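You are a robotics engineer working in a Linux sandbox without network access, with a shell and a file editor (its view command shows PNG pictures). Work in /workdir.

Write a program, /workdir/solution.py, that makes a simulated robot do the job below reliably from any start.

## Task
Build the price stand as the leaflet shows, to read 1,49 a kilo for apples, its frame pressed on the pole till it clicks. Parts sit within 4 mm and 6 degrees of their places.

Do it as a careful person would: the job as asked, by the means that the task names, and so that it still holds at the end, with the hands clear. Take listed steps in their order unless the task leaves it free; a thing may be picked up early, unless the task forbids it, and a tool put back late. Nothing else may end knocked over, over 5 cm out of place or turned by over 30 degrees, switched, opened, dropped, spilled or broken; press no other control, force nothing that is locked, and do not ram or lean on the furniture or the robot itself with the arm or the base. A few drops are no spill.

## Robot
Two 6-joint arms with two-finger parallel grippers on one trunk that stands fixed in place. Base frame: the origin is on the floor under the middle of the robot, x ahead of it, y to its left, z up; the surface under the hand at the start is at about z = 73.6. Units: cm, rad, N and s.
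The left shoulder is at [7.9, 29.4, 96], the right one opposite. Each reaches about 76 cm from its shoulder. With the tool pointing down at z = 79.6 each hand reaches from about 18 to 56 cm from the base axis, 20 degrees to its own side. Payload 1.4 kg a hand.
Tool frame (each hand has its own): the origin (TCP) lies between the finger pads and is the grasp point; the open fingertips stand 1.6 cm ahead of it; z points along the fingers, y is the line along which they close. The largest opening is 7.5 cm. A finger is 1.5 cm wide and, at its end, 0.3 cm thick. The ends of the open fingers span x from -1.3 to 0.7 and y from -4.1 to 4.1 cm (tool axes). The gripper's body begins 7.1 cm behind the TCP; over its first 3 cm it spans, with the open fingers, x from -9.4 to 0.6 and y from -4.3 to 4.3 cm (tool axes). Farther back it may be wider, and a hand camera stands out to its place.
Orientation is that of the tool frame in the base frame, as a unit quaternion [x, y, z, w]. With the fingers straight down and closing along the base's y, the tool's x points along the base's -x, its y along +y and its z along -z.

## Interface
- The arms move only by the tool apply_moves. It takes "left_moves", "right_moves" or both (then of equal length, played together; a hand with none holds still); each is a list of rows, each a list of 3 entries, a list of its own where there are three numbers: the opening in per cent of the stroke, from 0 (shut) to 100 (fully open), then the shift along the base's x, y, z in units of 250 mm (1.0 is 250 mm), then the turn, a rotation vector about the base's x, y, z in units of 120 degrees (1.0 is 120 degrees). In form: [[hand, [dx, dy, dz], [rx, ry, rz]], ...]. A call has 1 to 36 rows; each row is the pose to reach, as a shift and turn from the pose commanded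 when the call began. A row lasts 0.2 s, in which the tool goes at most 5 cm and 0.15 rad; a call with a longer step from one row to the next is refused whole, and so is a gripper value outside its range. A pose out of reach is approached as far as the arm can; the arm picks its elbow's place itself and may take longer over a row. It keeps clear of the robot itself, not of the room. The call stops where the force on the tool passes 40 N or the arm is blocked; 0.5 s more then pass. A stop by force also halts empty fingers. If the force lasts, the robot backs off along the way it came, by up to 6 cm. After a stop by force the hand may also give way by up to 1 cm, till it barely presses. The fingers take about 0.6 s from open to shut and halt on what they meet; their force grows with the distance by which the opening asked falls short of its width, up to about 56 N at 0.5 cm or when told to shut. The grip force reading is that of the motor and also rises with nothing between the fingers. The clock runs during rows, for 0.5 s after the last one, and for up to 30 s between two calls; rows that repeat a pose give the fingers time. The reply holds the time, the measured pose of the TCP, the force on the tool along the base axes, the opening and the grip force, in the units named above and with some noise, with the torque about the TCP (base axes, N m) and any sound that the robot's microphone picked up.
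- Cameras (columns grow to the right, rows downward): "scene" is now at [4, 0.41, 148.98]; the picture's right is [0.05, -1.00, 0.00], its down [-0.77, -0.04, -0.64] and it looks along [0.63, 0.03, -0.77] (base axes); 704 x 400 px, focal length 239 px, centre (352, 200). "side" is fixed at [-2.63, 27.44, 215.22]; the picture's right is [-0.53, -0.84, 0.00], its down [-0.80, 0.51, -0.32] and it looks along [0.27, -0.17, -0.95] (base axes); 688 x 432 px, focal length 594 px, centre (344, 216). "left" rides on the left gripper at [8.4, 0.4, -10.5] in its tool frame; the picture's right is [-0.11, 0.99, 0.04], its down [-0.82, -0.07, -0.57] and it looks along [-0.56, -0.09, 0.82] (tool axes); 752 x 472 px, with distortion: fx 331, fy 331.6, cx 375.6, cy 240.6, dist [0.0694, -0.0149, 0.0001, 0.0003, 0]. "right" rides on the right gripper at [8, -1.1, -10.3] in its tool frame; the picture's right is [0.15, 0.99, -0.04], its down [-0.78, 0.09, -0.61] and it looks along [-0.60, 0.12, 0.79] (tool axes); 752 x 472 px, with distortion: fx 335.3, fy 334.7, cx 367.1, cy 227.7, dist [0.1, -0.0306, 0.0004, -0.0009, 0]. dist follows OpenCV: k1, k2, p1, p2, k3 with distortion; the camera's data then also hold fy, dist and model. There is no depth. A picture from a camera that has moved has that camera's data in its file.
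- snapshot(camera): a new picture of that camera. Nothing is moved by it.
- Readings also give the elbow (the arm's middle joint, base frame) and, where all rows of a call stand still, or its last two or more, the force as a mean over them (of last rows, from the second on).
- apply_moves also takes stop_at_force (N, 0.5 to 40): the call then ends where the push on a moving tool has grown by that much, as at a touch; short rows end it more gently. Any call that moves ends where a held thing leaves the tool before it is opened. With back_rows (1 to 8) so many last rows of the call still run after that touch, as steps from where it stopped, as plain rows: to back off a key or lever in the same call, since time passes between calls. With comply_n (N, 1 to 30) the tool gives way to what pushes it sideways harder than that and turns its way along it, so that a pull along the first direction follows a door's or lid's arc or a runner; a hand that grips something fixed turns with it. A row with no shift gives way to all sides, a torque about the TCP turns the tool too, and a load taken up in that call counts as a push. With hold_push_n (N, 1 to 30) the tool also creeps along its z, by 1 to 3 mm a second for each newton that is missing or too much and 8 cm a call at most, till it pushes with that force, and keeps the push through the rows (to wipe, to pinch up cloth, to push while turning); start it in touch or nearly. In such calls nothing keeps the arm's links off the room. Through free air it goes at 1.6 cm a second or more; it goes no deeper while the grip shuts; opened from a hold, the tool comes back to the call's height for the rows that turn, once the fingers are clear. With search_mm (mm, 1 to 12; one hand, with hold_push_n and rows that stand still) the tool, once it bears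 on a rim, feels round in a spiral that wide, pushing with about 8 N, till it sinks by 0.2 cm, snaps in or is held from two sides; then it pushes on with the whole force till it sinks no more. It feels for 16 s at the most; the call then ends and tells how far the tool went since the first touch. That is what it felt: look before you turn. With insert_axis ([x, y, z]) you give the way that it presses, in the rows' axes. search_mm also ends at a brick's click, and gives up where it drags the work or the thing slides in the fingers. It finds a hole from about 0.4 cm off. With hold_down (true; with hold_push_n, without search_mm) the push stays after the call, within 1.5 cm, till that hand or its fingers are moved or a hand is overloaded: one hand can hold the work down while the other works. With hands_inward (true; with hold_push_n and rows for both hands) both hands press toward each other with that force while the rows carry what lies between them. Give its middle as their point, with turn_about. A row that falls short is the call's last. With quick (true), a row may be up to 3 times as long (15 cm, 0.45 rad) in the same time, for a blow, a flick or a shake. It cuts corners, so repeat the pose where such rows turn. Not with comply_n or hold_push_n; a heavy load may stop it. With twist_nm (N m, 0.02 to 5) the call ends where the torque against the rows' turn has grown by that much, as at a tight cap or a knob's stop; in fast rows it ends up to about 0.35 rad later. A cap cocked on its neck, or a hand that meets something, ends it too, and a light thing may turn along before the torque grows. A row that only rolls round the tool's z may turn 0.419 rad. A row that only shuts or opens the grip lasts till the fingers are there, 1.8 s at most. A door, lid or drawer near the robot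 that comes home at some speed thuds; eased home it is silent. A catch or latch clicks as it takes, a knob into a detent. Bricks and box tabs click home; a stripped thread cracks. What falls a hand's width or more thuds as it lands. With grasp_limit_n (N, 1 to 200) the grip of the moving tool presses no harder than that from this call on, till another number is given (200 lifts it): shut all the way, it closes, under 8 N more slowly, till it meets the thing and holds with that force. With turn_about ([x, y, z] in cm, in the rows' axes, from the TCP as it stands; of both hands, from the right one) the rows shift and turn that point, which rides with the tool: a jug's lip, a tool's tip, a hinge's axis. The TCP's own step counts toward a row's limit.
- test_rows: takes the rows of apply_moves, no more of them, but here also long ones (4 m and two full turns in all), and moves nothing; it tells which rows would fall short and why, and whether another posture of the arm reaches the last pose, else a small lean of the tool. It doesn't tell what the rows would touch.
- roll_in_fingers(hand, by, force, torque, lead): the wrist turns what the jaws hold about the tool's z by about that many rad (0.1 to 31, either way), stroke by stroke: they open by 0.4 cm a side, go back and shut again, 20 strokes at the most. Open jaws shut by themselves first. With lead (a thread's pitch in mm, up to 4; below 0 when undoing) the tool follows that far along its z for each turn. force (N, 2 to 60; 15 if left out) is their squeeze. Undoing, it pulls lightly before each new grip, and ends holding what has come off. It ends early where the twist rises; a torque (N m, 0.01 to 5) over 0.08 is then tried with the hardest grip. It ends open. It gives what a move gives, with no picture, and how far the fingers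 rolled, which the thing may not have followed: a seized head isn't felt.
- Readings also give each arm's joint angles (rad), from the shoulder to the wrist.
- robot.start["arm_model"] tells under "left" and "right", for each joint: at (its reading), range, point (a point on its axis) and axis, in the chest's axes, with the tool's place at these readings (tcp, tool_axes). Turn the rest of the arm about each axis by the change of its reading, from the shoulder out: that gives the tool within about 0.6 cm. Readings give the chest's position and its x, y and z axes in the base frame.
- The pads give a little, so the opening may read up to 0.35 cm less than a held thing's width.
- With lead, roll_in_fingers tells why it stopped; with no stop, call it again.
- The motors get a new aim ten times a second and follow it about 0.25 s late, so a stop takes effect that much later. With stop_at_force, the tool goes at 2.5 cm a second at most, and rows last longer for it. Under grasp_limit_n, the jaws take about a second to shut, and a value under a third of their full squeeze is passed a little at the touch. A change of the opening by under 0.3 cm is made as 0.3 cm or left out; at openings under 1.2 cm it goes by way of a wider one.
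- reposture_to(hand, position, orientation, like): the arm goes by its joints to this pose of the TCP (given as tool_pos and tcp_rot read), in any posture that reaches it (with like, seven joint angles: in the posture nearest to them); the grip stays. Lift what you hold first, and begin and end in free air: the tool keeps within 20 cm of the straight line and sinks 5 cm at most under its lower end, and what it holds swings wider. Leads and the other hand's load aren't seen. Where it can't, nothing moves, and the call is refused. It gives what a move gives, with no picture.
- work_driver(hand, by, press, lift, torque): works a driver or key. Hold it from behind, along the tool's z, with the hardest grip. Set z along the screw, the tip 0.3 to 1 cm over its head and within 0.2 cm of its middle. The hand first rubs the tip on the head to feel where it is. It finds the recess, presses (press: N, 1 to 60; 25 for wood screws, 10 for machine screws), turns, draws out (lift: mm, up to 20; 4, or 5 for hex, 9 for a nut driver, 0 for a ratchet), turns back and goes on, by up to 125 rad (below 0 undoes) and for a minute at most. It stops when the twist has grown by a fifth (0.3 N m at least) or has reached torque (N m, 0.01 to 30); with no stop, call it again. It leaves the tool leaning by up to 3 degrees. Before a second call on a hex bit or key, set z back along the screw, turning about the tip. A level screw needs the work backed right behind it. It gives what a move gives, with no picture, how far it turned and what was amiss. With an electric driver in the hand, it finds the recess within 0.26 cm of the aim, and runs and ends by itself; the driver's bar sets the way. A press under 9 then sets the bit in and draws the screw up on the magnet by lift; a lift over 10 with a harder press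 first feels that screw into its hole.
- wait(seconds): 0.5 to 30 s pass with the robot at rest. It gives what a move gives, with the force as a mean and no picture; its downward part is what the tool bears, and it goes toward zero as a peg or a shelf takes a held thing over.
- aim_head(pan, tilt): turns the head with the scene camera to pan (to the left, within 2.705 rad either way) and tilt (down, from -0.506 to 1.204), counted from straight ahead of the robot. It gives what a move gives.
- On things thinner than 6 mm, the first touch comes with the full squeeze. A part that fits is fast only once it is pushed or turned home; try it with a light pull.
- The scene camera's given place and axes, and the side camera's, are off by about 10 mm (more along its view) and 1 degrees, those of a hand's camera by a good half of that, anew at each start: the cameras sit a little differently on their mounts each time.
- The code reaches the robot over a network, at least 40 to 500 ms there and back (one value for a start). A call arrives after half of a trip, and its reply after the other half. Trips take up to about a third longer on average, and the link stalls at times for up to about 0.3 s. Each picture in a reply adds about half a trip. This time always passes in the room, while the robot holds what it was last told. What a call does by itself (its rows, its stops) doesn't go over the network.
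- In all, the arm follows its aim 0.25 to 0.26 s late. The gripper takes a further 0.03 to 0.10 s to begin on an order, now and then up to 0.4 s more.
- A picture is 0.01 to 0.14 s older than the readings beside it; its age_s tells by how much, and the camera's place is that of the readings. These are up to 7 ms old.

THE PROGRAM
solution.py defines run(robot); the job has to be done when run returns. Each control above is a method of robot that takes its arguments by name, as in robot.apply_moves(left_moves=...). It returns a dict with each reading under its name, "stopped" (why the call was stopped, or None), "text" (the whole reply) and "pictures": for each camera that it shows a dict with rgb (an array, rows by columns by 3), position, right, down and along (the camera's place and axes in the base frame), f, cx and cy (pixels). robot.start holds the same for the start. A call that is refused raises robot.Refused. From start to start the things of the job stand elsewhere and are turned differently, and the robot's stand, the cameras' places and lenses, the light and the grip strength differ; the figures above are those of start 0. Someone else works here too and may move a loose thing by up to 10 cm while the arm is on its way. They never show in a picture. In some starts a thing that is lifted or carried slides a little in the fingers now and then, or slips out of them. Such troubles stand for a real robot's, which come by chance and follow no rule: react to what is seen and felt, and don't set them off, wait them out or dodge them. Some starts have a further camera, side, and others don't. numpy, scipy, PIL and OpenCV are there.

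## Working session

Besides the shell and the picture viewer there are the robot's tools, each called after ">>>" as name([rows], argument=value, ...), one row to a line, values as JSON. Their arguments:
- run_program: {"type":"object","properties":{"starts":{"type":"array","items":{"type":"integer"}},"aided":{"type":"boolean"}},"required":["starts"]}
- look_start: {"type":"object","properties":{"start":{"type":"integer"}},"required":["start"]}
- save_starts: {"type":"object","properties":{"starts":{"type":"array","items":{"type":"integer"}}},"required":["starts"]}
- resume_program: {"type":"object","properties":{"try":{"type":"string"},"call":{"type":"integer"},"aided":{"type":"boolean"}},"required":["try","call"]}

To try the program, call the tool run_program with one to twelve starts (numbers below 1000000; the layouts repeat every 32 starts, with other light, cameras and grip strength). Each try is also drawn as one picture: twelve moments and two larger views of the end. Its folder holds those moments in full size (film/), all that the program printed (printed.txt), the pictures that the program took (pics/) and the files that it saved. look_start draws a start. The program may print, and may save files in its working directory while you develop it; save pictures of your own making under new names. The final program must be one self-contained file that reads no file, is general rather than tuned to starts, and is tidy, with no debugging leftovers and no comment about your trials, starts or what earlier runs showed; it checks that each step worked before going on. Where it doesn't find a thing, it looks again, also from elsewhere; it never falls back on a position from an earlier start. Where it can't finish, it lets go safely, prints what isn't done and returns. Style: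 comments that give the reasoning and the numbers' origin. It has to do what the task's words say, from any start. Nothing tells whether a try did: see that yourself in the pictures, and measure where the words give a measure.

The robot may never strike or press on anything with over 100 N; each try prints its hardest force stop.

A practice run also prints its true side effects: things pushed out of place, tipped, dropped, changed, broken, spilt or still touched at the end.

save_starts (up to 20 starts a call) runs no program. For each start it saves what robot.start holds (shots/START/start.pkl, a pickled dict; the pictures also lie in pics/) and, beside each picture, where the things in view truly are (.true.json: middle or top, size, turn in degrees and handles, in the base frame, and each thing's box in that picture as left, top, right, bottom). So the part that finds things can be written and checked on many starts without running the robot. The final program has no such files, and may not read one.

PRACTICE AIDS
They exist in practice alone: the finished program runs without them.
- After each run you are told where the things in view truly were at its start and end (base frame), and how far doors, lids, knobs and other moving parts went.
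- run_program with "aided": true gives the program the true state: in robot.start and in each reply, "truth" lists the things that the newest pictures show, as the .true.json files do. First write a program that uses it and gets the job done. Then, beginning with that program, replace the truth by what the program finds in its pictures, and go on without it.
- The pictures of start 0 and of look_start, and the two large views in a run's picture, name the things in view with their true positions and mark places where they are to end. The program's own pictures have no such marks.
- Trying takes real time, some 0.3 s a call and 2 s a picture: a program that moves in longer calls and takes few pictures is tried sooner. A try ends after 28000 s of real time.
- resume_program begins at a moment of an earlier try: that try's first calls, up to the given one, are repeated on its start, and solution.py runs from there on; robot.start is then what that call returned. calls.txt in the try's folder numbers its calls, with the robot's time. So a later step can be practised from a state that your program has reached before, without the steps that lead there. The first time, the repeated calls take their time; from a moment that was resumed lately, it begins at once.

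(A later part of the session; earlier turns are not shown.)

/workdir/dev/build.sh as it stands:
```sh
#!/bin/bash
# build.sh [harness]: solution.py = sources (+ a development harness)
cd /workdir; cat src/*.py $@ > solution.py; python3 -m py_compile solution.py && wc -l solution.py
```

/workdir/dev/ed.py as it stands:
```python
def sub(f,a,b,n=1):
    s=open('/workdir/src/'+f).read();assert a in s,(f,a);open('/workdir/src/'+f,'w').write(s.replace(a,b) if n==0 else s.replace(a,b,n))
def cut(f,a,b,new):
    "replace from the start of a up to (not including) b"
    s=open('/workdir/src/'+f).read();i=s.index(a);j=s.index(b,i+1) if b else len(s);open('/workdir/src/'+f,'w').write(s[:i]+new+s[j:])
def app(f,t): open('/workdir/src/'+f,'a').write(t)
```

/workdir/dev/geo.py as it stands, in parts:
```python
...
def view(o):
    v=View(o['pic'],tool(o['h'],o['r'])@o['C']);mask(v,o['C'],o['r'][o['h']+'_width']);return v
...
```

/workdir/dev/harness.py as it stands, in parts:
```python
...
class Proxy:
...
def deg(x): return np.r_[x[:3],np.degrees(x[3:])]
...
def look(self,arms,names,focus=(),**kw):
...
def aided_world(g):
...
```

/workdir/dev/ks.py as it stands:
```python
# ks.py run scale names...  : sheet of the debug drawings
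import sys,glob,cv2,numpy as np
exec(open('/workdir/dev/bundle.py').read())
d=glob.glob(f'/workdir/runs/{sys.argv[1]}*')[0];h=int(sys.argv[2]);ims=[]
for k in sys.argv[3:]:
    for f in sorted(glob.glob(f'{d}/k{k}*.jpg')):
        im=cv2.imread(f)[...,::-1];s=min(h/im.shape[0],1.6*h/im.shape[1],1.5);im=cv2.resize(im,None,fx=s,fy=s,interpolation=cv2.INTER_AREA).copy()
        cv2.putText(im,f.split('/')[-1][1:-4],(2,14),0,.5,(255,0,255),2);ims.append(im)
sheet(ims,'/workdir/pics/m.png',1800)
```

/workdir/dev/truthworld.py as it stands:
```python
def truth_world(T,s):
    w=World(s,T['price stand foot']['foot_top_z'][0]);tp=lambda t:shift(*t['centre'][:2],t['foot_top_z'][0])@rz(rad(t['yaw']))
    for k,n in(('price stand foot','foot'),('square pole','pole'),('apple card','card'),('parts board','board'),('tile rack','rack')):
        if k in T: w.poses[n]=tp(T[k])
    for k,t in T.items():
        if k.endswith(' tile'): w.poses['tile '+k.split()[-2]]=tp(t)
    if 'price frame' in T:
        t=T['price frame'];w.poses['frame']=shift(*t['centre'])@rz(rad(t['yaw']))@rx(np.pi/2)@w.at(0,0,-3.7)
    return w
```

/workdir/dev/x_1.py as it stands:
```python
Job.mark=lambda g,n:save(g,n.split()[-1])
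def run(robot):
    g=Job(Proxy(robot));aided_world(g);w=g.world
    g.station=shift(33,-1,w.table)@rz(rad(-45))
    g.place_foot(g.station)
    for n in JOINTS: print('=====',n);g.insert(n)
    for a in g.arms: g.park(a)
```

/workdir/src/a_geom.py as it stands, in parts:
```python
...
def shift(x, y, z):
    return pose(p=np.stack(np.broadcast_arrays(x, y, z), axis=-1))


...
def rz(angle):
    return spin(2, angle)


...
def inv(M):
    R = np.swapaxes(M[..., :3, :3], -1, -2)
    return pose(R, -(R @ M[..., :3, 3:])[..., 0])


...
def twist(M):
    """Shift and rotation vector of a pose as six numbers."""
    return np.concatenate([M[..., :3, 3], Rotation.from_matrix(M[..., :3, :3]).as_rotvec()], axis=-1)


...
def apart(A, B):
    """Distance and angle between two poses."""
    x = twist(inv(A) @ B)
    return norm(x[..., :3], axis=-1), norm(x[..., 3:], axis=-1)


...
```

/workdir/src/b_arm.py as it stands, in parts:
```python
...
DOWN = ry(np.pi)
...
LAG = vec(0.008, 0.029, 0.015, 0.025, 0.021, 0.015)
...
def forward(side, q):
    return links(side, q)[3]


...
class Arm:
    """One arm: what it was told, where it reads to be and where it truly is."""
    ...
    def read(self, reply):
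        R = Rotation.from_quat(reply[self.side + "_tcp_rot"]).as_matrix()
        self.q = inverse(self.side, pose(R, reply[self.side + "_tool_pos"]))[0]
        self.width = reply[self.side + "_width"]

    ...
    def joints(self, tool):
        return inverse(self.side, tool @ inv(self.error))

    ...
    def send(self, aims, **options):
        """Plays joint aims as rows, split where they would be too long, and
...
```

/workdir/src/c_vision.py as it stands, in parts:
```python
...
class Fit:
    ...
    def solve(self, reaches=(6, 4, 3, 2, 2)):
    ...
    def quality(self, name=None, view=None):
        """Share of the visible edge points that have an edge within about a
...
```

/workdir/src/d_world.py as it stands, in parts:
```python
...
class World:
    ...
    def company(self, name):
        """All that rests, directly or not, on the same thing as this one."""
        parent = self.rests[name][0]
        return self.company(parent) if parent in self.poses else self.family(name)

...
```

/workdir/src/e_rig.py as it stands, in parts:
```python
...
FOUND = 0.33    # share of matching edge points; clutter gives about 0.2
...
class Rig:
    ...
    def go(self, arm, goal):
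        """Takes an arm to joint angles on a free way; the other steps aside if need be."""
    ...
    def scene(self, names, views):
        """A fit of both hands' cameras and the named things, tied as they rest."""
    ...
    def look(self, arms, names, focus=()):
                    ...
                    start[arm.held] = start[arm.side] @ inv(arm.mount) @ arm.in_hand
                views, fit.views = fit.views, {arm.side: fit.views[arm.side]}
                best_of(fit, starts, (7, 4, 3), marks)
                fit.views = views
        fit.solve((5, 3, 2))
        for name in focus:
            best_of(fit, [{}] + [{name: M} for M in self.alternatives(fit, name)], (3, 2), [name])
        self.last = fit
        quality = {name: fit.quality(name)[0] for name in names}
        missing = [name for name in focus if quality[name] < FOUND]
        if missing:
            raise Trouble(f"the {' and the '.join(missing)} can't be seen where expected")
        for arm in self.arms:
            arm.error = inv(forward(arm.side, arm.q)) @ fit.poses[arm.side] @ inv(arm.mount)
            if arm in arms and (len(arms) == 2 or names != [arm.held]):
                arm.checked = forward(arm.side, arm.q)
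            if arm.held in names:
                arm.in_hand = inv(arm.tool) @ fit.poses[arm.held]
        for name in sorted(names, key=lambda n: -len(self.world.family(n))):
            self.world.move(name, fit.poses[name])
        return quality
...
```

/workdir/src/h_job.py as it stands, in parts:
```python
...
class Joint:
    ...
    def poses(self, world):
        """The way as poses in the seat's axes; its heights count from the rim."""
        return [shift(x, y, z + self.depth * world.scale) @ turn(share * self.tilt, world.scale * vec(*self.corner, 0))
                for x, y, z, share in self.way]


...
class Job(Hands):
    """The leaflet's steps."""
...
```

View /workdir/pics/m.png

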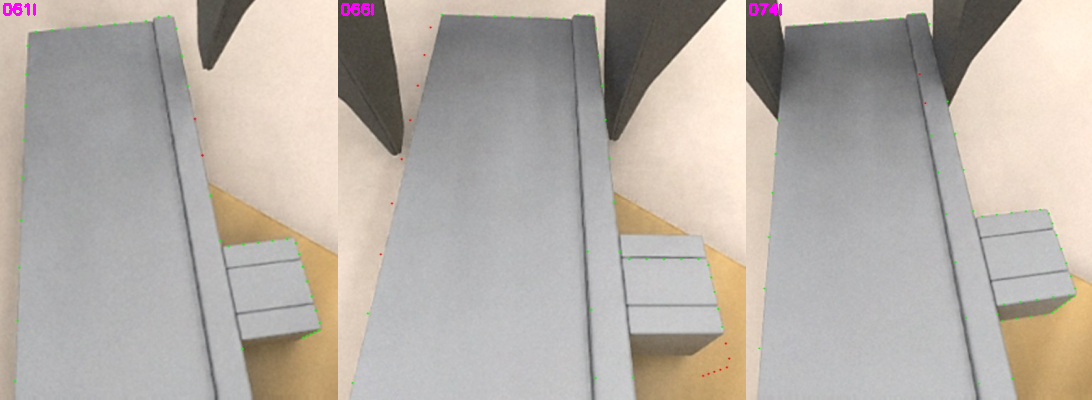

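```bash
cd /workdir; python3 - <<'E'
exec(open('dev/ed.py').read())
cut('e_rig.py','        quality = {name: fit.quality(name)[0]','        if missing:','''        quality = {name: fit.quality(name)[0] for name in names}
        # A thing that is hidden from here is vouched for by what it stands with.
        missing = [name for name in focus if quality[name] < FOUND and (
            fit.quality(name)[1] > 8 or max(quality.get(n, 0) for n in self.world.company(name)) < FOUND)]
''')
E
cat >> dev/harness.py <<'E'
_follow=Arm.follow
def follow(self,path):
    q0=self.q.copy();lag=self.lag.copy();r=_follow(self,path)
    with open('moves.pkl','ab') as fh: pickle.dump((self.robot.n,self.side,q0,np.array(path),self.q.copy(),self.aim.copy(),lag,self.held),fh)
    d=deg(twist(inv(forward(self.side,path[-1]))@forward(self.side,self.q)))
    print(f'   mv[{self.robot.n}] {self.side[0]} {sys._getframe(1).f_code.co_name} {apart(forward(self.side,q0),forward(self.side,path[-1]))[0]:.1f} miss',(forward(self.side,self.q)-forward(self.side,path[-1]))[:3,3],'q',np.round(1000*(self.q-path[-1])).astype(int),'F',self.robot.rep[self.side+'_ft_force'])
    return r
Arm.follow=follow
E
dev/build.sh dev/harness.py dev/x_1.py
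```

```text
1472 solution.py
```

>>> run_program(starts=[0,2], aided=true)

```text
start 0: the program crashed; ended at 322 s after 188 calls; force stops 0; side effects: price one is still touched; picture: runs/024_start0/film.png
truly, at the start (base frame, cm): price stand foot middle [42.3, 10.0, 75.1], turned -28.0 degrees; square pole middle [40.8, 26.0, 78.7], turned -90.0 degrees; figure one tile middle [43.0, -27.5, 77.4], turned -76.0 degrees; figure four tile middle [50.2, -25.8, 77.4], turned -76.0 degrees; figure nine tile middle [39.7, -14.1, 77.4], turned -76.0 degrees; kilo tile middle [48.1, -11.6, 77.4], turned -85.0 degrees; apple card middle [44.3, 40.0, 80.6], turned -87.0 degrees; price frame middle [35.9, 45.5, 75.6], turned -48.0 degrees; parts board middle [40.2, 36.9, 75.2], turned -87.0 degrees; leaflet middle [66.5, 15.3, 86.9], turned -84.0 degrees; figure seven tile middle [41.3, -20.8, 77.4], turned -76.0 degrees; tile rack middle [45.0, -19.9, 74.9], turned -76.0 degrees; figure six tile middle [48.6, -19.0, 77.4], turned -76.0 degrees
truly, at the end (base frame, cm): price stand foot middle [32.3, -0.4, 75.1], turned -133.0 degrees; square pole middle [32.3, -0.4, 78.5], turned -134.0 degrees; figure one tile middle [27.3, 3.9, 90.2], turned -44.0 degrees; figure four tile middle [50.3, -25.7, 77.4], turned -76.0 degrees; figure nine tile middle [39.7, -14.1, 77.4], turned -76.0 degrees; kilo tile middle [48.1, -11.5, 77.4], turned -85.0 degrees; apple card middle [44.4, 40.0, 80.6], turned -86.0 degrees; price frame middle [32.3, -0.4, 84.7], turned -44.0 degrees; parts board middle [40.2, 36.9, 75.2], turned -86.0 degrees; figure seven tile middle [41.4, -20.8, 77.4], turned -76.0 degrees; figure six tile middle [48.6, -19.0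, 77.4], turned -76.0 degrees; tile rack middle [45.0, -19.9, 74.9], turned -76.0 degrees; leaflet middle [66.5, 15.3, 86.9], turned -84.0 degrees
 0.    0.01 -0.17  0.06]
   mv[171] r trace 2.3 miss [-0.13  0.15  0.78] q [  4 -17  -5   6  -3  -1] F [-1.0, -0.6, 5.8]
 look[173] r+l doubt[0.37, 0.2] 3.0s foot:0.93/0.92 pole:0.00/0.68 frame:0.65/0.75 one:0.93/0.78 dr[-0.17 -0.04 -0.12 -0.15 -0.19 -0.02] dl[-0.04  0.   -0.03 -0.05 -0.05 -0.04] d_tile one[ 0.2  -0.04  0.11 -0.   -0.26 -0.03]
height over rim 0.07615794196126124
   mv[174] r trace 1.3 miss [ 0.05 -0.08 -0.25] q [-5 12 -7  7 -7 -5] F [-0.6, 0.5, -1.9]
   mv[175] r trace 1.0 miss [-0.07 -0.11  0.  ] q [-1 -8 12 -8 -2 -6] F [-0.6, -1.0, -2.3]
 look[177] r+l doubt[0.4, 0.2] 3.0s foot:0.96/0.92 pole:0.00/0.67 frame:0.67/0.75 one:0.91/0.80 dr[0.01 0.07 0.17 0.1  0.17 0.38] dl[-0.    0.02  0.01  0.04  0.05  0.02] d_tile one[-0.02  0.07 -0.17 -0.02  0.1  -0.34] d_frame[ 0.19 -0.1  -0.01  1.    1.77 -0.25]
   mv[178] r settle 0.7 miss [ 0.11 -0.03 -0.18] q [ 0 -1  7 -9  7  2] F [2.3, 3.3, 0.7]
   mv[179] r settle 0.1 miss [ 0.1  -0.02 -0.02] q [-1  1 -1 -2  4 -4] F [2.5, 3.4, 0.0]
   mv[180] r settle 0.2 miss [ 0.   -0.07 -0.16] q [0 4 0 2 3 0] F [1.0, 2.5, -0.3]
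   mv[181] r settle 0.2 miss [-0.03 -0.05 -0.18] q [0 4 2 0 0 0] F [0.6, 2.6, 0.5]
   mv[182] r settle 0.2 miss [-0.07 -0.02  0.2 ] q [-2 -7  3 -1 -6 -4] F [0.1, -0.2, -1.9]
 look[184] r+l doubt[0.28, 0.2] 3.0s foot:0.94/0.92 pole:0.06/0.67 frame:0.63/0.76 one:0.80/0.86 dr[ 0.08 -0.03 -0.02  0.02 -0.27 -0.34] dl[ 0.04 -0.02  0.01 -0.   -0.06 -0.04] d_tile one[-0.08 -0.02  0.03  0.12 -0.21  0.45] d_frame[ 0.02  0.01 -0.   -0.03  0.11 -0.29]
   mv[185] r trace 2.6 miss [-0.12  0.07  0.77] q [  0 -11 -13  17  -9  -4] F [-1.5, 0.0, 6.8]
 look[187] r+l doubt[0.4, 0.2] 3.0s foot:0.96/0.92 pole:0.00/0.65 frame:0.67/0.74 one:0.94/0.75 dr[-0.11 -0.03 -0.14 -0.08  0.06 -0.04] dl[-0.03 -0.01 -0.02 -0.06 -0.02  0.01] d_tile one[ 0.11 -0.04  0.12 -0.1   0.05 -0.07]
height over rim 0.09120175175501366
   mv[188] r trace 1.3 miss [ 0.09 -0.04 -0.32] q [-3 10 -2  1 -2 -1] F [-1.2, -0.1, -2.8]
Traceback (most recent call last):
  File "solution.py", line 1471, in run
    for n in JOINTS: print('=====',n);g.insert(n)
                                      ~~~~~~~~^^^
  File "solution.py", line 1375, in insert
    raise Trouble(f"the {name} doesn't go in")
sol.Trouble: the tile one doesn't go in

start 2: the program crashed; ended at 90 s after 52 calls; force stops 0; side effects: none; picture: runs/024_start2/film.png
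truly, at the start (base frame, cm): price stand foot middle [39.6, 0.3, 74.8], turned 159.0 degrees; square pole middle [46.9, 14.8, 78.5], turned 0.0 degrees; figure one tile middle [50.6, -28.0, 77.1], turned -54.0 degrees; figure four tile middle [57.1, -23.2, 77.1], turned -54.0 degrees; figure nine tile middle [42.1, -16.2, 77.1], turned -54.0 degrees; kilo tile middle [48.6, -11.5, 77.1], turned -54.0 degrees; apple card middle [49.5, 29.5, 80.5], turned -85.0 degrees; price frame middle [37.5, 33.6, 75.1], turned 15.0 degrees; figure seven tile middle [46.3, -22.1, 77.1], turned -54.0 degrees; figure six tile middle [52.9, -17.4, 77.1], turned -54.0 degrees; tile rack middle [49.5, -19.8, 74.6], turned -54.0 degrees; parts board middle [45.9, 26.1, 74.9], turned -85.0 degrees
truly, at the end (base frame, cm): price stand foot middle [32.7, 1.0, 74.8], turned 47.0 degrees; square pole middle [32.7, 1.0, 78.3], turned -43.0 degrees; figure one tile middle [50.6, -28.0, 77.1], turned -54.0 degrees; figure four tile middle [57.1, -23.2, 77.1], turned -54.0 degrees; figure nine tile middle [42.1, -16.2, 77.1], turned -54.0 degrees; kilo tile middle [48.6, -11.5, 77.1], turned -54.0 degrees; apple card middle [49.5, 29.5, 80.5], turned -85.0 degrees; price frame middle [37.5, 33.6, 75.1], turned 15.0 degrees; figure seven tile middle [46.3, -22.1, 77.1], turned -54.0 degrees; tile rack middle [49.5, -19.8, 74.6], turned -54.0 degrees; figure six tile middle [52.9, -17.4, 77.1], turned -54.0 degrees; parts board middle [45.9, 26.1, 74.9], turned -85.0 degrees; leaflet middle [73.7, 16.5, 86.4], turned -103.0 degrees
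v[36] r travel 47.5 miss [-0.13 -0.14 -0.39] q [ -1   5   9 -12   5   3] F [-0.4, -0.3, 1.6]
 look[38] l+r doubt[0.2, 1.0] 3.2s foot:0.89/0.83 pole:0.72/0.56 dl[ 0.03 -0.01  0.    0.05  0.   -0.15] dr[ 0.12  0.51 -0.78  1.07 -0.81  2.46] d_pole[ 0.01  0.05  0.04 -0.16 -0.22  0.11] d_foot[ 0.03  0.01 -0.   -0.01 -0.02  0.2 ]
== checkpoint pole at call 38
   mv[39] l trace 3.0 miss [-0.04 -0.01 -0.15] q [-1  3  2 -1 -1  7] F [0.2, -0.7, 0.5]
 look[41] l+r doubt[0.35, 0.2] 2.7s foot:0.90/0.84 pole:0.53/0.74 dl[-0.1  -0.12 -0.09  0.08 -0.14  0.27] dr[ 0.01 -0.04 -0.01  0.05 -0.01  0.01] d_pole[-0.15 -0.06  0.22  0.73  0.21 -0.33] d_foot[ 0.04 -0.04 -0.    0.01  0.    0.02]
   mv[43] l trace 1.6 miss [-0.01 -0.08  0.16] q [ 2  0 -9 11  7  5] F [2.9, -2.7, 0.0]
 look[45] l+r doubt[0.46, 0.2] 2.8s foot:0.89/0.87 pole:0.64/0.67 dl[ 0.09 -0.08  0.05  0.05 -0.3  -0.13] dr[ 0.01  0.   -0.02 -0.01  0.    0.02] d_pole[-0.07  0.1  -0.16 -0.51  0.02  0.12]
height over rim -0.9037764243174569
   mv[46] l trace 1.8 miss [-0.07  0.11  0.04] q [ 1 -8 11 -7  1  1] F [-0.9, 0.5, 4.7]
 look[48] l+r doubt[0.29, 0.2] 2.9s foot:0.89/0.87 pole:0.65/0.36 dl[ 0.02  0.04 -0.14 -0.12 -0.17 -0.04] dr[-0.    0.02  0.01 -0.03  0.01 -0.02] d_pole[ 0.05  0.06  0.14  0.29 -0.06  0.1 ]
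height -0.11742426131149841
   mv[50] l trace 5.0 miss [ 0.08 -0.02  0.18] q [ 0 -4 -1  0 -3 -2] F [0.7, 0.4, -1.9]
 look[52] l+r doubt[0.4, 0.2] 2.7s foot:0.87/0.88 pole:0.72/0.67 dl[-0.1   0.05  0.1  -0.11  0.27  0.08] dr[-0.02 -0.01  0.01  0.02  0.02  0.02] d_pole[-0.02  0.02 -0.08  0.19  0.03 -0.36]
height -0.08651011684059995
===== frame
Traceback (most recent call last):
  File "solution.py", line 1471, in run
    for n in JOINTS: print('=====',n);g.insert(n)
                                      ~~~~~~~~^^^
  File "solution.py", line 1346, in insert
    arm = self.fetch(name, world.poses[joint.parent] @ seats)
  File "solution.py", line 1220, in fetch
    arm = self.holder(name) or self.take(name, grasps, choose)
                               ~~~~~~~~~^^^^^^^^^^^^^^^^^^^^^^
  File "solution.py", line 1235, in take
    arm, i = choose()
             ~~~~~~^^
  File "solution.py", line 1218, in choose
    raise Trouble(f"no hand can reach the {name}")
sol.Trouble: no hand can reach the frame
```

```bash
cd /workdir; grep -n "checkpoint frame" -A200 runs/024_start0/printed.txt | cut -d- -f2- | cut -c1-230 | head -75; python3 dev/ks.py 024 450 184 187
```

```text
70:== checkpoint frame at call 82
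   mv[83] r trace 2.9 miss [-0.02  0.02  0.03] q [ 2 -1 -1  1  3  1] F [-3.6, -2.0, -0.1]
 look[85] r+l doubt[0.42, 0.2] 2.6s foot:0.97/0.89 pole:0.00/0.64 frame:0.78/0.66 dr[-0.15  0.04 -0.03 -0.13  0.02  0.29] dl[ 0.02  0.03 -0.01  0.   -0.11 -0.13] d_frame[ 0.16  0.05 -0.01  0.09 -0.04 -0.4 ] d_pole[-0.02 -0.01  0.0
   mv[87] r trace 2.2 miss [0.66 0.04 0.81] q [-13 -15  -9  -2  -9   1] F [4.5, -0.1, 7.2]
 look[89] r+l doubt[0.49, 0.2] 3.0s foot:0.97/0.89 pole:0.00/0.62 frame:0.71/0.65 dr[ 0.06 -0.2  -0.07  0.45  0.07  0.05] dl[-0.01  0.01  0.02  0.   -0.12 -0.02] d_frame[-0.05 -0.24  0.1  -0.47  0.01  0.11]
height over rim 0.01841601105752888
   mv[90] r trace 0.6 miss [-0.38 -0.01 -0.51] q [11  9  5  1 13  1] F [0.2, -0.4, -0.9]
   mv[91] r trace 1.4 miss [0.16 0.02 0.14] q [ 1 -5 -2 -2  8  6] F [-5.2, -2.1, 0.4]
 look[93] r+l doubt[0.46, 0.2] 3.1s foot:0.97/0.91 pole:0.60/0.64 frame:0.73/0.71 dr[ 0.06  0.16  0.11 -0.57 -0.21 -0.25] dl[ 0.02 -0.02  0.01  0.09  0.02  0.04] d_frame[-0.08  0.2  -0.11  0.44 -0.08  0.13] d_pole[ 0.07  0.03  0. 
   mv[94] r settle 0.5 miss [-0.2  -0.3  -0.31] q [-3  7  6  6  0 -4] F [1.1, 0.7, -0.6]
   mv[95] r settle 0.4 miss [ 0.1   0.1  -0.38] q [  0   8   1 -11  -1  -2] F [2.0, 2.6, 0.2]
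   mv[96] r settle 0.4 miss [-0.22 -0.1  -0.37] q [ 0  7  7  0 -2  1] F [2.5, 0.6, 0.1]
   mv[97] r settle 0.4 miss [-0.26 -0.11 -0.54] q [ 0 13  5  2 -3 -2] F [3.0, 1.8, 1.5]
   mv[98] r settle 0.6 miss [-0.19 -0.14 -0.51] q [ 0 15 -1  6  0 -3] F [1.1, 0.7, 2.0]
 look[100] r+l doubt[0.29, 0.2] 2.8s foot:0.97/0.91 pole:0.00/0.63 frame:0.76/0.65 dr[ 0.02 -0.04  0.    0.37  0.07  0.06] dl[-0.01  0.    0.01  0.01 -0.08  0.01] d_frame[-0.01 -0.08 -0.   -0.42 -0.07 -0.05] d_pole[-0.05  0.03 -0.
   mv[101] r settle 0.7 miss [ 0.3   0.07 -0.37] q [  0   6   0 -14   7   8] F [-2.4, -0.8, -1.0]
   mv[102] r settle 0.5 miss [-0.07  0.01 -0.19] q [ 0  8 -2  2 -4 -7] F [-2.4, -1.6, 0.3]
   mv[103] r settle 0.2 miss [-0.02 -0.02 -0.05] q [ 0  4 -3  3  0 -2] F [-3.2, -1.3, -1.0]
 look[105] r+l doubt[0.25, 0.2] 2.7s foot:0.97/0.91 pole:0.00/0.60 frame:0.76/0.66 dr[-0.05  0.07  0.05 -0.16 -0.22 -0.06] dl[ 0.02 -0.   -0.03  0.01  0.09  0.04] d_frame[ 0.06  0.08 -0.06  0.13 -0.2   0.02] d_pole[ 0.07 -0.03 -0.
   mv[107] r trace 1.9 miss [ 0.18  0.19 -0.61] q [ -1  16   1 -19  -5  -4] F [4.1, 1.7, 1.6]
 look[109] r+l doubt[0.5, 0.2] 2.7s foot:0.98/0.91 pole:0.00/0.70 frame:0.73/0.64 dr[-0.07 -0.19 -0.07  0.25  0.18  0.23] dl[-0.01  0.02  0.01 -0.03 -0.08 -0.08] d_frame[ 0.08 -0.2   0.09 -0.11  0.   -0.18]
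height over rim -1.4062895672705156
   mv[110] r trace 0.4 miss [-0.04 -0.01  0.38] q [ 0 -9 -1  8 -1  2] F [4.5, 1.4, 3.0]
 look[112] r+l doubt[0.21, 0.2] 2.7s foot:0.97/0.91 pole:0.00/0.71 frame:0.71/0.65 dr[ 0.02 -0.   -0.04  0.01 -0.04  0.05] dl[ 0.   -0.01  0.01  0.   -0.   -0.02] d_frame[-0.01  0.    0.03 -0.01 -0.05 -0.05]
height 0.12134080683891568
   [113] apply_moves: stopped=None ['heard: snap']
12 snap
 look[115] r+l doubt[0.21, 0.2] 2.8s foot:0.96/0.91 pole:0.00/0.70 frame:0.72/0.64 dr[-0.01  0.02  0.   -0.2  -0.08 -0.02] dl[ 0.02 -0.   -0.    0.01  0.03 -0.01] d_frame[ 0.01  0.04 -0.02  0.12 -0.06  0.01]
height -0.00865171098551798
   mv[117] r trace 5.0 miss [-0.14 -0.03 -0.55] q [ 2 20 -7 10  2  0] F [-0.6, -0.3, -0.2]
 look[119] r+l doubt[0.4, 0.2] 2.6s foot:0.82/0.90 pole:0.00/0.70 frame:0.66/0.64 dr[-0.21  0.07  0.04  0.02  0.6  -0.22] dl[ 0.02  0.03 -0.04  0.04  0.02 -0.04] d_frame[-0.08 -0.01  0.01  0.15 -0.22 -0.21]
height 0.010508233325339233
===== tile one
   mv[120] r travel 28.2 miss [-0.33  0.03 -0.12] q [-1 -1  8  2 -5 -4] F [-0.2, 0.3, 1.3]
 look[121] r doubt[1.0] 1.8s rack:0.68 one:0.77 four:0.63 nine:0.00 kilo:0.00 seven:0.45 six:0.87 dr[ 0.23 -0.35 -0.48 -0.48 -0.05 -0.57] d_tile one[ 0.12  0.11 -0.   -2.37  0.22  0.49]
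   mv[122] r trace 3.1 miss [-0.03 -0.1  -0.  ] q [-3 -2  4 -3  0  0] F [-3.6, 1.0, 0.4]
 look[123] r doubt[0.38] 1.4s rack:0.70 one:0.71 four:0.68 nine:0.00 kilo:0.00 seven:0.58 six:0.86 dr[ 0.01 -0.01  0.03  0.19  0.11 -0.04] d_tile one[ 0.03  0.05  0.    0.07 -0.03 -0.46]
   mv[124] r trace 3.5 miss [-0.32 -0.1  -0.1 ] q [-2  0  5  6  3  5] F [0.5, -0.5, 1.6]
 look[125] r doubt[0.36] 1.4s rack:0.68 one:0.68 four:0.72 nine:0.00 kilo:0.00 seven:0.43 six:0.87 dr[-0.    0.   -0.02 -0.13 -0.02 -0.02] d_tile one[-0.03 -0.04 -0.   -0.11  0.07  0.18]
   mv[126] r settle 0.3 miss [-0.05  0.13 -0.01] q [ -1   3  -2   4 -10   1] F [-0.3, 1.1, 0.6]
   mv[128] r trace 3.0 miss [-0.03 -0.03 -0.14] q [ 0  7 -6  5  2  0] F [-0.7, 0.0, -1.7]
 look[129] r doubt[0.34] 1.4s one:0.90 rack:0.70 four:0.69 nine:0.00 kilo:0.00 seven:0.54 six:0.84 dr[-0.02  0.01  0.12 -0.11 -0.14  0.11] d_tile one[ 0.01 -0.02 -0.1  -0.27 -0.28 -0.19]
   mv[130] l travel 54.7 miss [-0.08  0.05 -0.14] q [ 1  4  0  2 -5 -2] F [-0.2, -0.3, -2.6]
   mv[131] r travel 38.1 miss [-0.32  0.1   0.16] q [ 7 -9  7 -4 -2 -4] F [0.3, -0.8, -2.6]
 look[132] r doubt[1.0] 1.6s foot:0.96 pole:0.00 frame:0.68 one:0.72 dr[ 0.28  0.11  0.5   0.65 -0.44  0.44] d_tile one[-0.24  0.08 -0.45 -0.44 -0.69 -0.51] d_frame[ 0.06 -0.12 -0.01  0.16  0.49  0.75]
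   mv[134] l travel 41.4 miss [0.06 0.08 0.03] q [ 3  9 -5 14  0 19] F [-0.1, 0.6, 1.2]
 look[136] r+l doubt[0.2, 1.0] 3.4s foot:0.96/0.92 pole:0.00/0.65 frame:0.69/0.74 one:0.74/0.83 dr[-0.04  0.02 -0.01  0.08  0.    0.08] dl[-1.15  0.26  0.03 -0.03 -0.16  5.25] d_tile one[ 0.01  0.01 -0.04 -0.12  0.55 -0.07] d_fram
== checkpoint one at call 136
   mv[137] r trace 2.8 miss [-0.09  0.03 -0.27] q [ 1  5  3 -1 -3  7] F [2.5, 3.4, -0.2]
 look[139] r+l doubt[0.33, 0.2] 2.9s foot:0.95/0.92 pole:0.00/0.64 frame:0.61/0.76 one:0.90/0.85 dr[ 0.12 -0.06 -0.04  0.01 -0.02 -0.3 ] dl[ 0.03 -0.03  0.   -0.    0.02  0.03] d_tile one[-0.13 -0.07  0.07 -0.2   0.02  0.37] d_fra
   mv[140] r settle 0.4 miss [ 0.01 -0.03 -0.22] q [-1  8 -3  3  0 -1] F [2.1, 3.1, 1.2]
   mv[141] r settle 0.2 miss [ 0.04 -0.04 -0.23] q [ 0  3  3 -4  3  0] F [1.6, 2.8, 0.3]
   mv[142] r settle 0.2 miss [ 0.04  0.01 -0.07] q [-1  3 -2  1  0  2] F [0.3, 4.0, 0.6]
 look[144] r+l doubt[0.23, 0.2] 2.8s foot:0.95/0.92 pole:0.00/0.63 frame:0.61/0.75 one:0.80/0.86 dr[ 0.02 -0.03 -0.01 -0.12  0.05 -0.1 ] dl[ 0.01 -0.02 -0.01 -0.04  0.01  0.  ] d_tile one[-0.   -0.01 -0.02  0.21  0.18  0.12] d_fra
   mv[145] r trace 2.4 miss [-0.13  0.04  0.77] q [ -1 -19  -1   6 -11  -5] F [-1.7, -1.0, 4.8]
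 look[147] r+l doubt[0.39, 0.2] 2.8s foot:0.97/0.92 pole:0.00/0.65 frame:0.68/0.74 one:0.91/0.78 dr[-0.1   0.04 -0.1  -0.18 -0.03  0.04] dl[-0.03  0.01 -0.   -0.04 -0.04  0.  ] d_tile one[ 0.09  0.04  0.11  0.   -0.15 -0.23]
height over rim 0.08479145176499081
   mv[148] r trace 1.3 miss [ 0.05 -0.01 -0.23] q [-2  9 -3  2 -2 -2] F [-0.7, -1.1, -2.4]
   mv[149] r trace 0.9 miss [ 0.05  0.1  -0.1 ] q [ 0  4 -3 -3 -2 -7] F [0.7, -0.8, -1.6]
 look[151] r+l doubt[0.4, 0.2] 2.7s foot:0.95/0.92 pole:0.00/0.67 frame:0.64/0.74 one:0.94/0.81 dr[0.   0.05 0.14 0.2  0.28 0.36] dl[-0.    0.01  0.01  0.04  0.04  0.02] d_tile one[-0.01  0.04 -0.16 -0.17  0.2  -0.27] d_frame[ 0.1
   mv[152] r settle 0.7 miss [ 0.15  0.01 -0.03] q [ 2  4 -6  3 10  2] F [1.8, 3.2, 0.6]
   mv[153] r settle 0.1 miss [-0.02 -0.1  -0.05] q [-1  0  2  2  0  1] F [2.6, 2.7, 0.6]
 look[155] r+l doubt[0.26, 0.2] 2.8s foot:0.95/0.92 pole:0.00/0.67 frame:0.61/0.74 one:0.84/0.86 dr[ 0.07  0.01 -0.03 -0.15 -0.2  -0.17] dl[ 0.03 -0.01  0.02 -0.01 -0.03 -0.04] d_tile one[-0.07  0.03  0.06  0.24 -0.06  0.3 ] d_fra
   mv[156] r trace 2.4 miss [-0.2   0.03  0.79] q [  0 -15  -8  16 -10   1] F [-0.3, -0.8, 8.3]
 look[158] r+l doubt[0.39, 0.2] 2.9s foot:0.94/0.92 pole:0.00/0.62 frame:0.66/0.75 one:0.95/0.77 dr[-0.09 -0.06 -0.13 -0.04  0.08 -0.13] dl[-0.03 -0.02 -0.02 -0.06 -0.02  0.  ] d_tile one[ 0.09 -0.06  0.12 -0.01 -0.08  0.05]
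height over rim 0.09646445684949434
   mv[159] r trace 1.3 miss [ 0.05 -0.02 -0.11] q [-2  6 -5  3 -3 -4] F [-0.5, 1.1, -2.4]
   mv[160] r trace 0.8 miss [-0.14 -0.02 -0.73] q [ 2 16  5 -3 -2  5] F [-2.0, -3.9, -1.9]
 look[162] r+l doubt[0.39, 0.2] 2.8s foot:0.97/0.91 pole:0.00/0.64 frame:0.62/0.78 one:0.94/0.81 dr[-0.04  0.09  0.09 -0.09  0.15  0.45] dl[-0.01  0.03  0.01  0.03  0.05  0.01] d_tile one[ 0.05  0.09 -0.1   0.06  0.09 -0.57] d_fra
   mv[163] r settle 1.2 miss [ 0.18 -0.08  0.06] q [ -1 -11  13 -14   8   3] F [2.0, 2.5, 1.2]
   mv[164] r settle 0.2 miss [ 0.02  0.01 -0.21] q [-1  4  2 -5 -1 -6] F [0.6, 0.7, 0.5]
   mv[165] r settle 0.3 miss [ 0.05 -0.02 -0.17] q [-1  4  0 -1  0 -1] F [1.6, 2.5, -0.6]
 look[167] r+l doubt[0.32, 0.2] 2.9s foot:0.94/0.91 pole:0.04/0.68 frame:0.64/0.76 one:0.87/0.86 dr[ 0.12 -0.03  0.02  0.16 -0.28 -0.3 ] dl[ 0.04 -0.01  0.01  0.04 -0.03 -0.04] d_tile one[-0.13 -0.04 -0.02 -0.08 -0.09  0.36] d_fra
   mv[168] r settle 0.2 miss [ 0.03 -0.02 -0.13] q [ 0  5 -2  2  3  1] F [2.2, 2.6, 1.3]
 look[170] r+l doubt[0.22, 0.2] 2.8s foot:0.95/0.92 pole:0.04/0.66 frame:0.62/0.75 one:0.89/0.84 dr[ 0.06 -0.02  0.    0.02  0.26 -0.09] dl[ 0.04 -0.03  0.01  0.01  0.02  0.05] d_tile one[-0.08 -0.02  0.01 -0.03  0.39  0.12] d_fraTraceback (most recent call last):
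  File "/workdir/dev/ks.py", line 9, in <module>
    sheet(ims,'/workdir/pics/m.png',1800)
    ~~~~~^^^^^^^^^^^^^^^^^^^^^^^^^^^^^^^^
  File "<string>", line 45, in sheet
  File "<string>", line 45, in <genexpr>
ValueError: max() iterable argument is empty
```

View /workdir/pics/m.png

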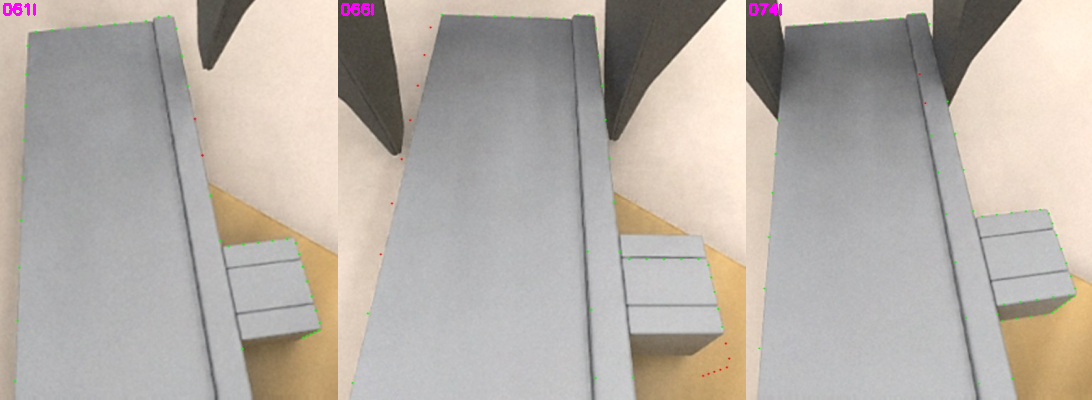

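```bash
cd /workdir; python3 dev/ks.py 024_start0 620 184 187
```

```text
(no output)
```

View /workdir/pics/m.png

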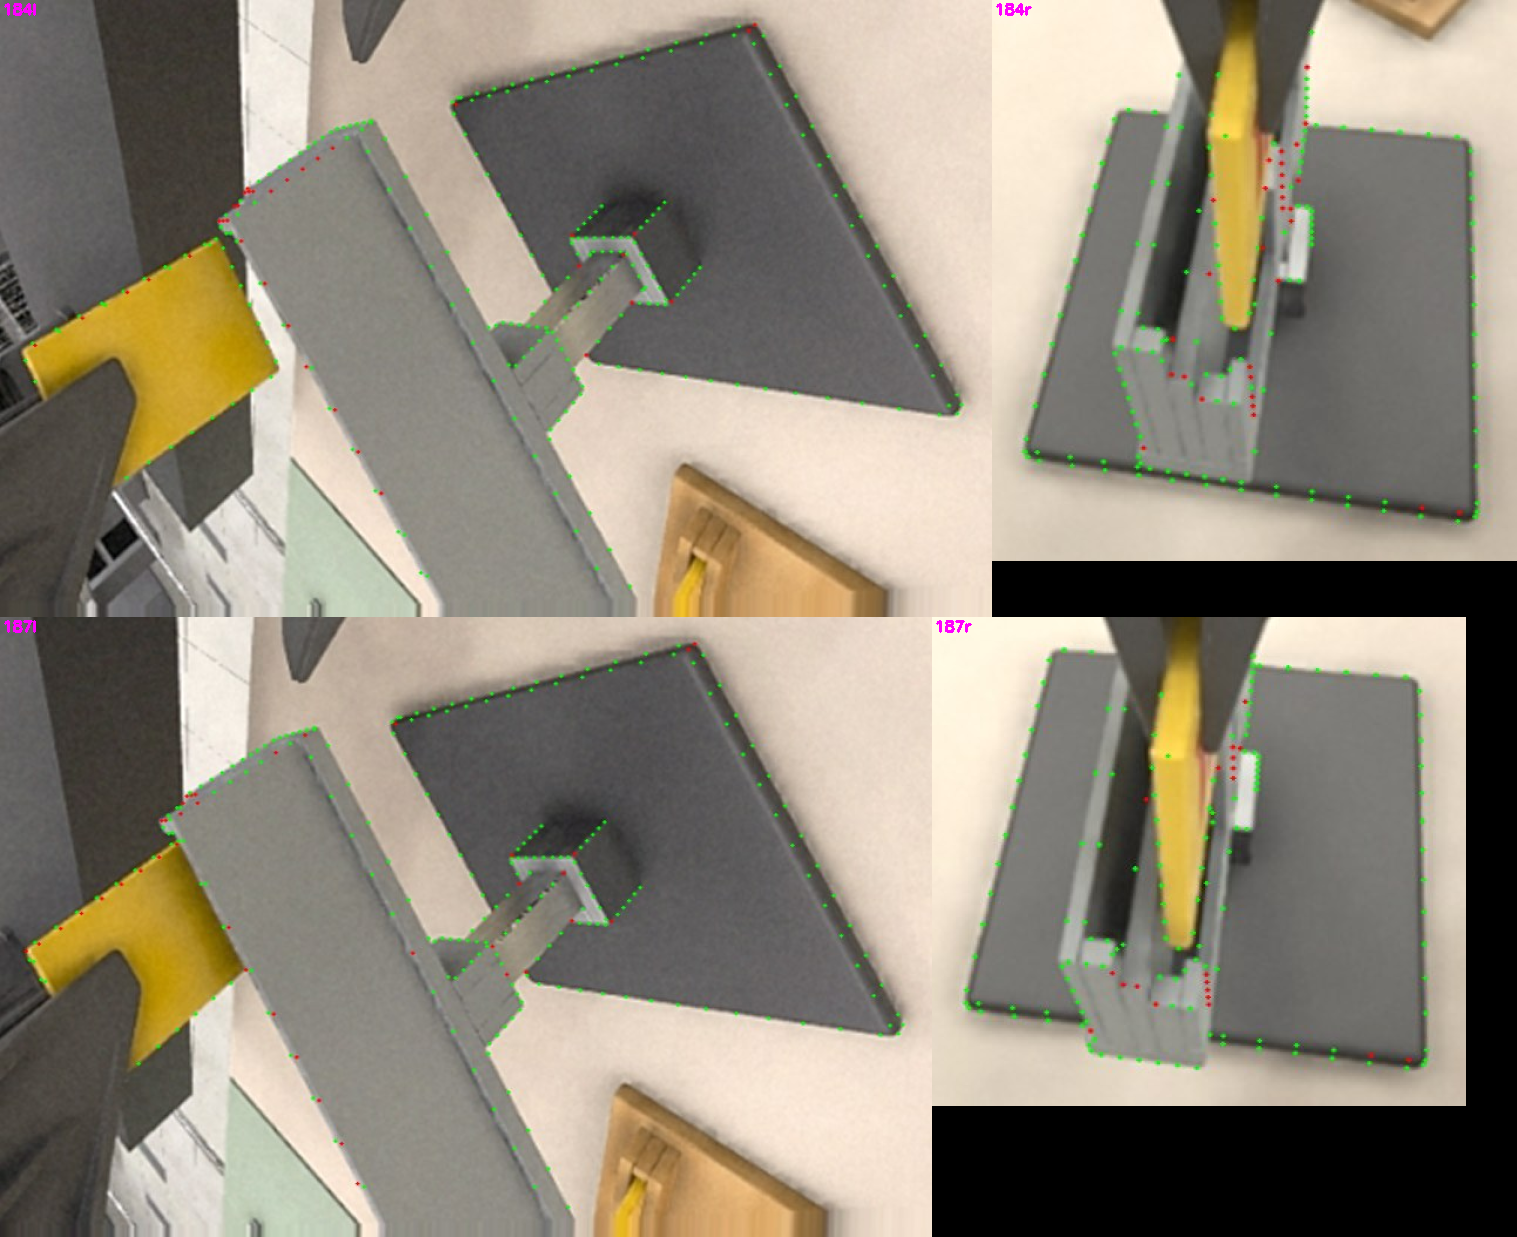

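```bash
cd /workdir; head -14 runs/024_start0/printed.txt | cut -c1-200; cat > dev/x_4.py <<'E'
def run(robot):
    g=Job(Proxy(robot));aided_world(g);w=g.world
    arm=g.right;out=[]
    t=shift(*(w.poses['foot'][:3,3]+[0,0,13]))@rz(np.arange(12)*np.pi/6)@DOWN
    q,sl=arm.joints(t);g.go(arm,q[np.argmax(sl)])
    g.look([arm],['foot'],['foot'])
    for j in range(6):
        q0=arm.q.copy();L=LAG[j]
        for d in [L+.02,.02+.4*L,.02,.02-.4*L,.02-.8*L,.015-L,.01-L,.005-L,-L,-.02-L,-.02-.4*L,-.02,-.02+.4*L,-.02+.8*L,-.015+L,-.01+L,-.005+L,L]:
            aim=arm.aim.copy();aim[j]=q0[j]+d;arm.send([(arm.aim+aim)/2,aim,aim]);rep=g.robot.rep
            fit=g.scene(['foot'],{arm.side:g.view(arm.side)});fit.solve((6,4,3,2,2))
            out.append((j,arm.aim.copy(),arm.q.copy(),inv(fit.poses[arm.side])@fit.poses['foot'],fit.quality('foot')[0],rep['right_ft_force'],rep['right_moment']))
    pickle.dump((out,arm.error,arm.mount,w.poses['foot']),open('joint.pkl','wb'))
E
dev/build.sh dev/harness.py dev/x_4.py
```

```text
calibrated left 0.92
   mv[1] l travel 36.1 miss [-0.26  0.11 -0.12] q [ -1  -4   9  -4 -18  -1] F [0.1, -0.3, -1.6]
calibrated right 0.95
   mv[2] r travel 9.1 miss [-0.01  0.07  0.01] q [-4 -1  0  2 -9  3] F [0.3, 0.1, -0.4]
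   mv[5] l travel 50.7 miss [-0.44 -0.06 -0.15] q [-1 -1 10  2 11 -7] F [-4.3, 2.0, -0.6]
 look[6] l doubt[1.0] 1.5s foot:0.91 dl[ 0.05 -0.14  0.02  0.38 -2.4  -1.69] d_foot[ 0.01  0.06  0.   -0.    0.01 -0.97]
   mv[7] l trace 2.4 miss [ 0.01  0.1  -0.09] q [ 2  1  2 -2 -3 -3] F [-4.2, 2.7, 0.4]
 look[8] l doubt[0.38] 1.2s foot:0.86 dl[-0.   -0.02  0.03 -0.08 -0.17 -0.05] d_foot[-0.01  0.08  0.   -0.   -0.01 -0.2 ]
   mv[9] l trace 3.4 miss [-0.06  0.02 -0.04] q [-1  3 -2  4 -1  0] F [1.2, -0.2, 0.7]
 look[10] l doubt[0.35] 1.1s foot:0.82 dl[-0.01  0.02 -0.03 -0.2  -0.22 -0.01] d_foot[-0.02 -0.07 -0.   -0.    0.   -0.03]
   mv[12] l trace 1.5 miss [-0.03  0.06 -1.35] q [  0  26   8 -30  -1   0] F [-3.1, 2.5, -10.0]
 look[13] l doubt[0.21] 1.1s foot:0.79 dl[-0.  0.  0. -0. -0.  0.] d_foot[ 0.01  0.    0.03  0.   -0.05 -0.03]
   mv[14] l travel 14.9 miss [-0.38  0.89 -2.72] q [  8  57  22 -40   7  -3] F [3.5, -3.9, -10.6]
 look[15] l doubt[1.0] 1.2s foot:0.82 dl[ 0.  0.  0. -0.  0. -0.] d_foot[ 0.1  -0.02  0.06 -0.41 -0.9  -0.07]
1478 solution.py
```

>>> run_program(starts=[2,35], aided=true)

```text
start 2: the program ran to its end; ended at 160 s after 222 calls; force stops 0; side effects: none; picture: runs/025_start2/film.png
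truly, at the start (base frame, cm): price stand foot middle [39.6, 0.3, 74.8], turned 159.0 degrees; square pole middle [46.9, 14.8, 78.5], turned 0.0 degrees; figure one tile middle [50.6, -28.0, 77.1], turned -54.0 degrees; figure four tile middle [57.1, -23.2, 77.1], turned -54.0 degrees; figure nine tile middle [42.1, -16.2, 77.1], turned -54.0 degrees; kilo tile middle [48.6, -11.5, 77.1], turned -54.0 degrees; apple card middle [49.5, 29.5, 80.5], turned -85.0 degrees; price frame middle [37.5, 33.6, 75.1], turned 15.0 degrees; figure seven tile middle [46.3, -22.1, 77.1], turned -54.0 degrees; figure six tile middle [52.9, -17.4, 77.1], turned -54.0 degrees; tile rack middle [49.5, -19.8, 74.6], turned -54.0 degrees; parts board middle [45.9, 26.1, 74.9], turned -85.0 degrees
truly, at the end (base frame, cm): price stand foot middle [39.6, 0.3, 74.8], turned 159.0 degrees; square pole middle [46.9, 14.8, 78.5], turned 0.0 degrees; figure one tile middle [50.6, -28.0, 77.1], turned -54.0 degrees; figure four tile middle [57.1, -23.2, 77.1], turned -54.0 degrees; figure nine tile middle [42.1, -16.2, 77.1], turned -54.0 degrees; kilo tile middle [48.6, -11.5, 77.1], turned -54.0 degrees; apple card middle [49.5, 29.5, 80.5], turned -85.0 degrees; price frame middle [37.5, 33.6, 75.1], turned 15.0 degrees; figure six tile middle [52.9, -17.4, 77.1], turned -54.0 degrees; figure seven tile middle [46.3, -22.1, 77.1], turned -54.0 degrees; tile rack middle [49.5, -19.8, 74.6], turned -54.0 degrees; parts board middle [45.9, 26.1, 74.9], turned -85.0 degrees; leaflet middle [73.7, 16.5, 86.4], turned -103.0 degrees
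calibrated left 0.9
   mv[1] l travel 43.0 miss [-0.14 -0.01  0.2 ] q [ -5  -4  -4   6 -16  -6] F [1.9, 1.5, 0.6]
calibrated right 0.96
   mv[2] r travel 34.7 miss [-0.1  -0.15  0.21] q [ 1 -7  0 -4 13 -3] F [1.8, -1.1, 1.6]
   mv[5] r travel 57.8 miss [-0.31  0.18 -0.08] q [  0  -3  11  -7 -19  -1] F [-4.2, -3.5, 0.4]
 look[6] r doubt[1.0] 1.7s foot:0.91 dr[-0.34 -0.07 -0.04  0.41  0.72  1.69] d_foot[ 0.09 -0.12 -0.    0.01  0.01  0.93]

start 35: the program ran to its end; ended at 183 s after 222 calls; force stops 0; side effects: price foot is still touched; picture: runs/025_start35/film.png
truly, at the start (base frame, cm): price stand foot middle [52.3, 3.5, 75.7], turned -58.0 degrees; square pole middle [52.4, 18.4, 79.4], turned -83.0 degrees; figure one tile middle [46.9, -29.2, 78.0], turned -69.0 degrees; figure four tile middle [54.4, -26.4, 78.0], turned -69.0 degrees; figure nine tile middle [41.9, -15.8, 78.0], turned -69.0 degrees; kilo tile middle [49.3, -13.1, 78.0], turned -69.0 degrees; apple card middle [55.0, 33.0, 81.3], turned -83.0 degrees; price frame middle [42.4, 37.0, 76.1], turned 51.0 degrees; figure seven tile middle [44.4, -22.5, 78.0], turned -69.0 degrees; figure six tile middle [51.9, -19.7, 78.0], turned -69.0 degrees; tile rack middle [48.0, -21.2, 75.5], turned -69.0 degrees; parts board middle [51.0, 29.5, 75.8], turned -83.0 degrees
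truly, at the end (base frame, cm): price stand foot middle [52.3, 3.5, 75.7], turned -58.0 degrees; square pole middle [52.4, 18.4, 79.4], turned -83.0 degrees; figure one tile middle [46.9, -29.2, 78.0], turned -69.0 degrees; figure four tile middle [54.4, -26.4, 78.0], turned -69.0 degrees; figure nine tile middle [41.9, -15.8, 78.0], turned -69.0 degrees; kilo tile middle [49.3, -13.1, 78.0], turned -69.0 degrees; apple card middle [55.0, 33.0, 81.3], turned -83.0 degrees; price frame middle [42.4, 37.0, 76.1], turned 51.0 degrees; figure six tile middle [51.9, -19.7, 78.0], turned -69.0 degrees; tile rack middle [48.0, -21.2, 75.5], turned -69.0 degrees; figure seven tile middle [44.4, -22.5, 78.0], turned -69.0 degrees; leaflet middle [75.9, 3.6, 87.4], turned -86.0 degrees; parts board middle [51.0, 29.5, 75.8], turned -83.0 degrees
calibrated left 0.96
   mv[1] l travel 40.2 miss [-0.05  0.1   0.28] q [ 0 -7 -2 -2 -5  6] F [2.9, 2.2, 2.3]
calibrated right 0.91
   mv[2] r travel 40.8 miss [ 0.11 -0.06  0.24] q [ 1 -6 -2 -5 -2 -4] F [2.5, -1.7, 1.9]
   mv[5] r travel 62.2 miss [-0.91  0.15 -2.78] q [   0  -31  177 -110  -25  -93] F [-2.2, -1.5, -0.1]
 look[6] r doubt[1.0] 1.6s foot:0.93 dr[ 0.25  0.27  0.28 -2.48  0.05  0.02] d_foot[ 0.04 -0.16  0.   -0.01  0.01  0.11]
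```

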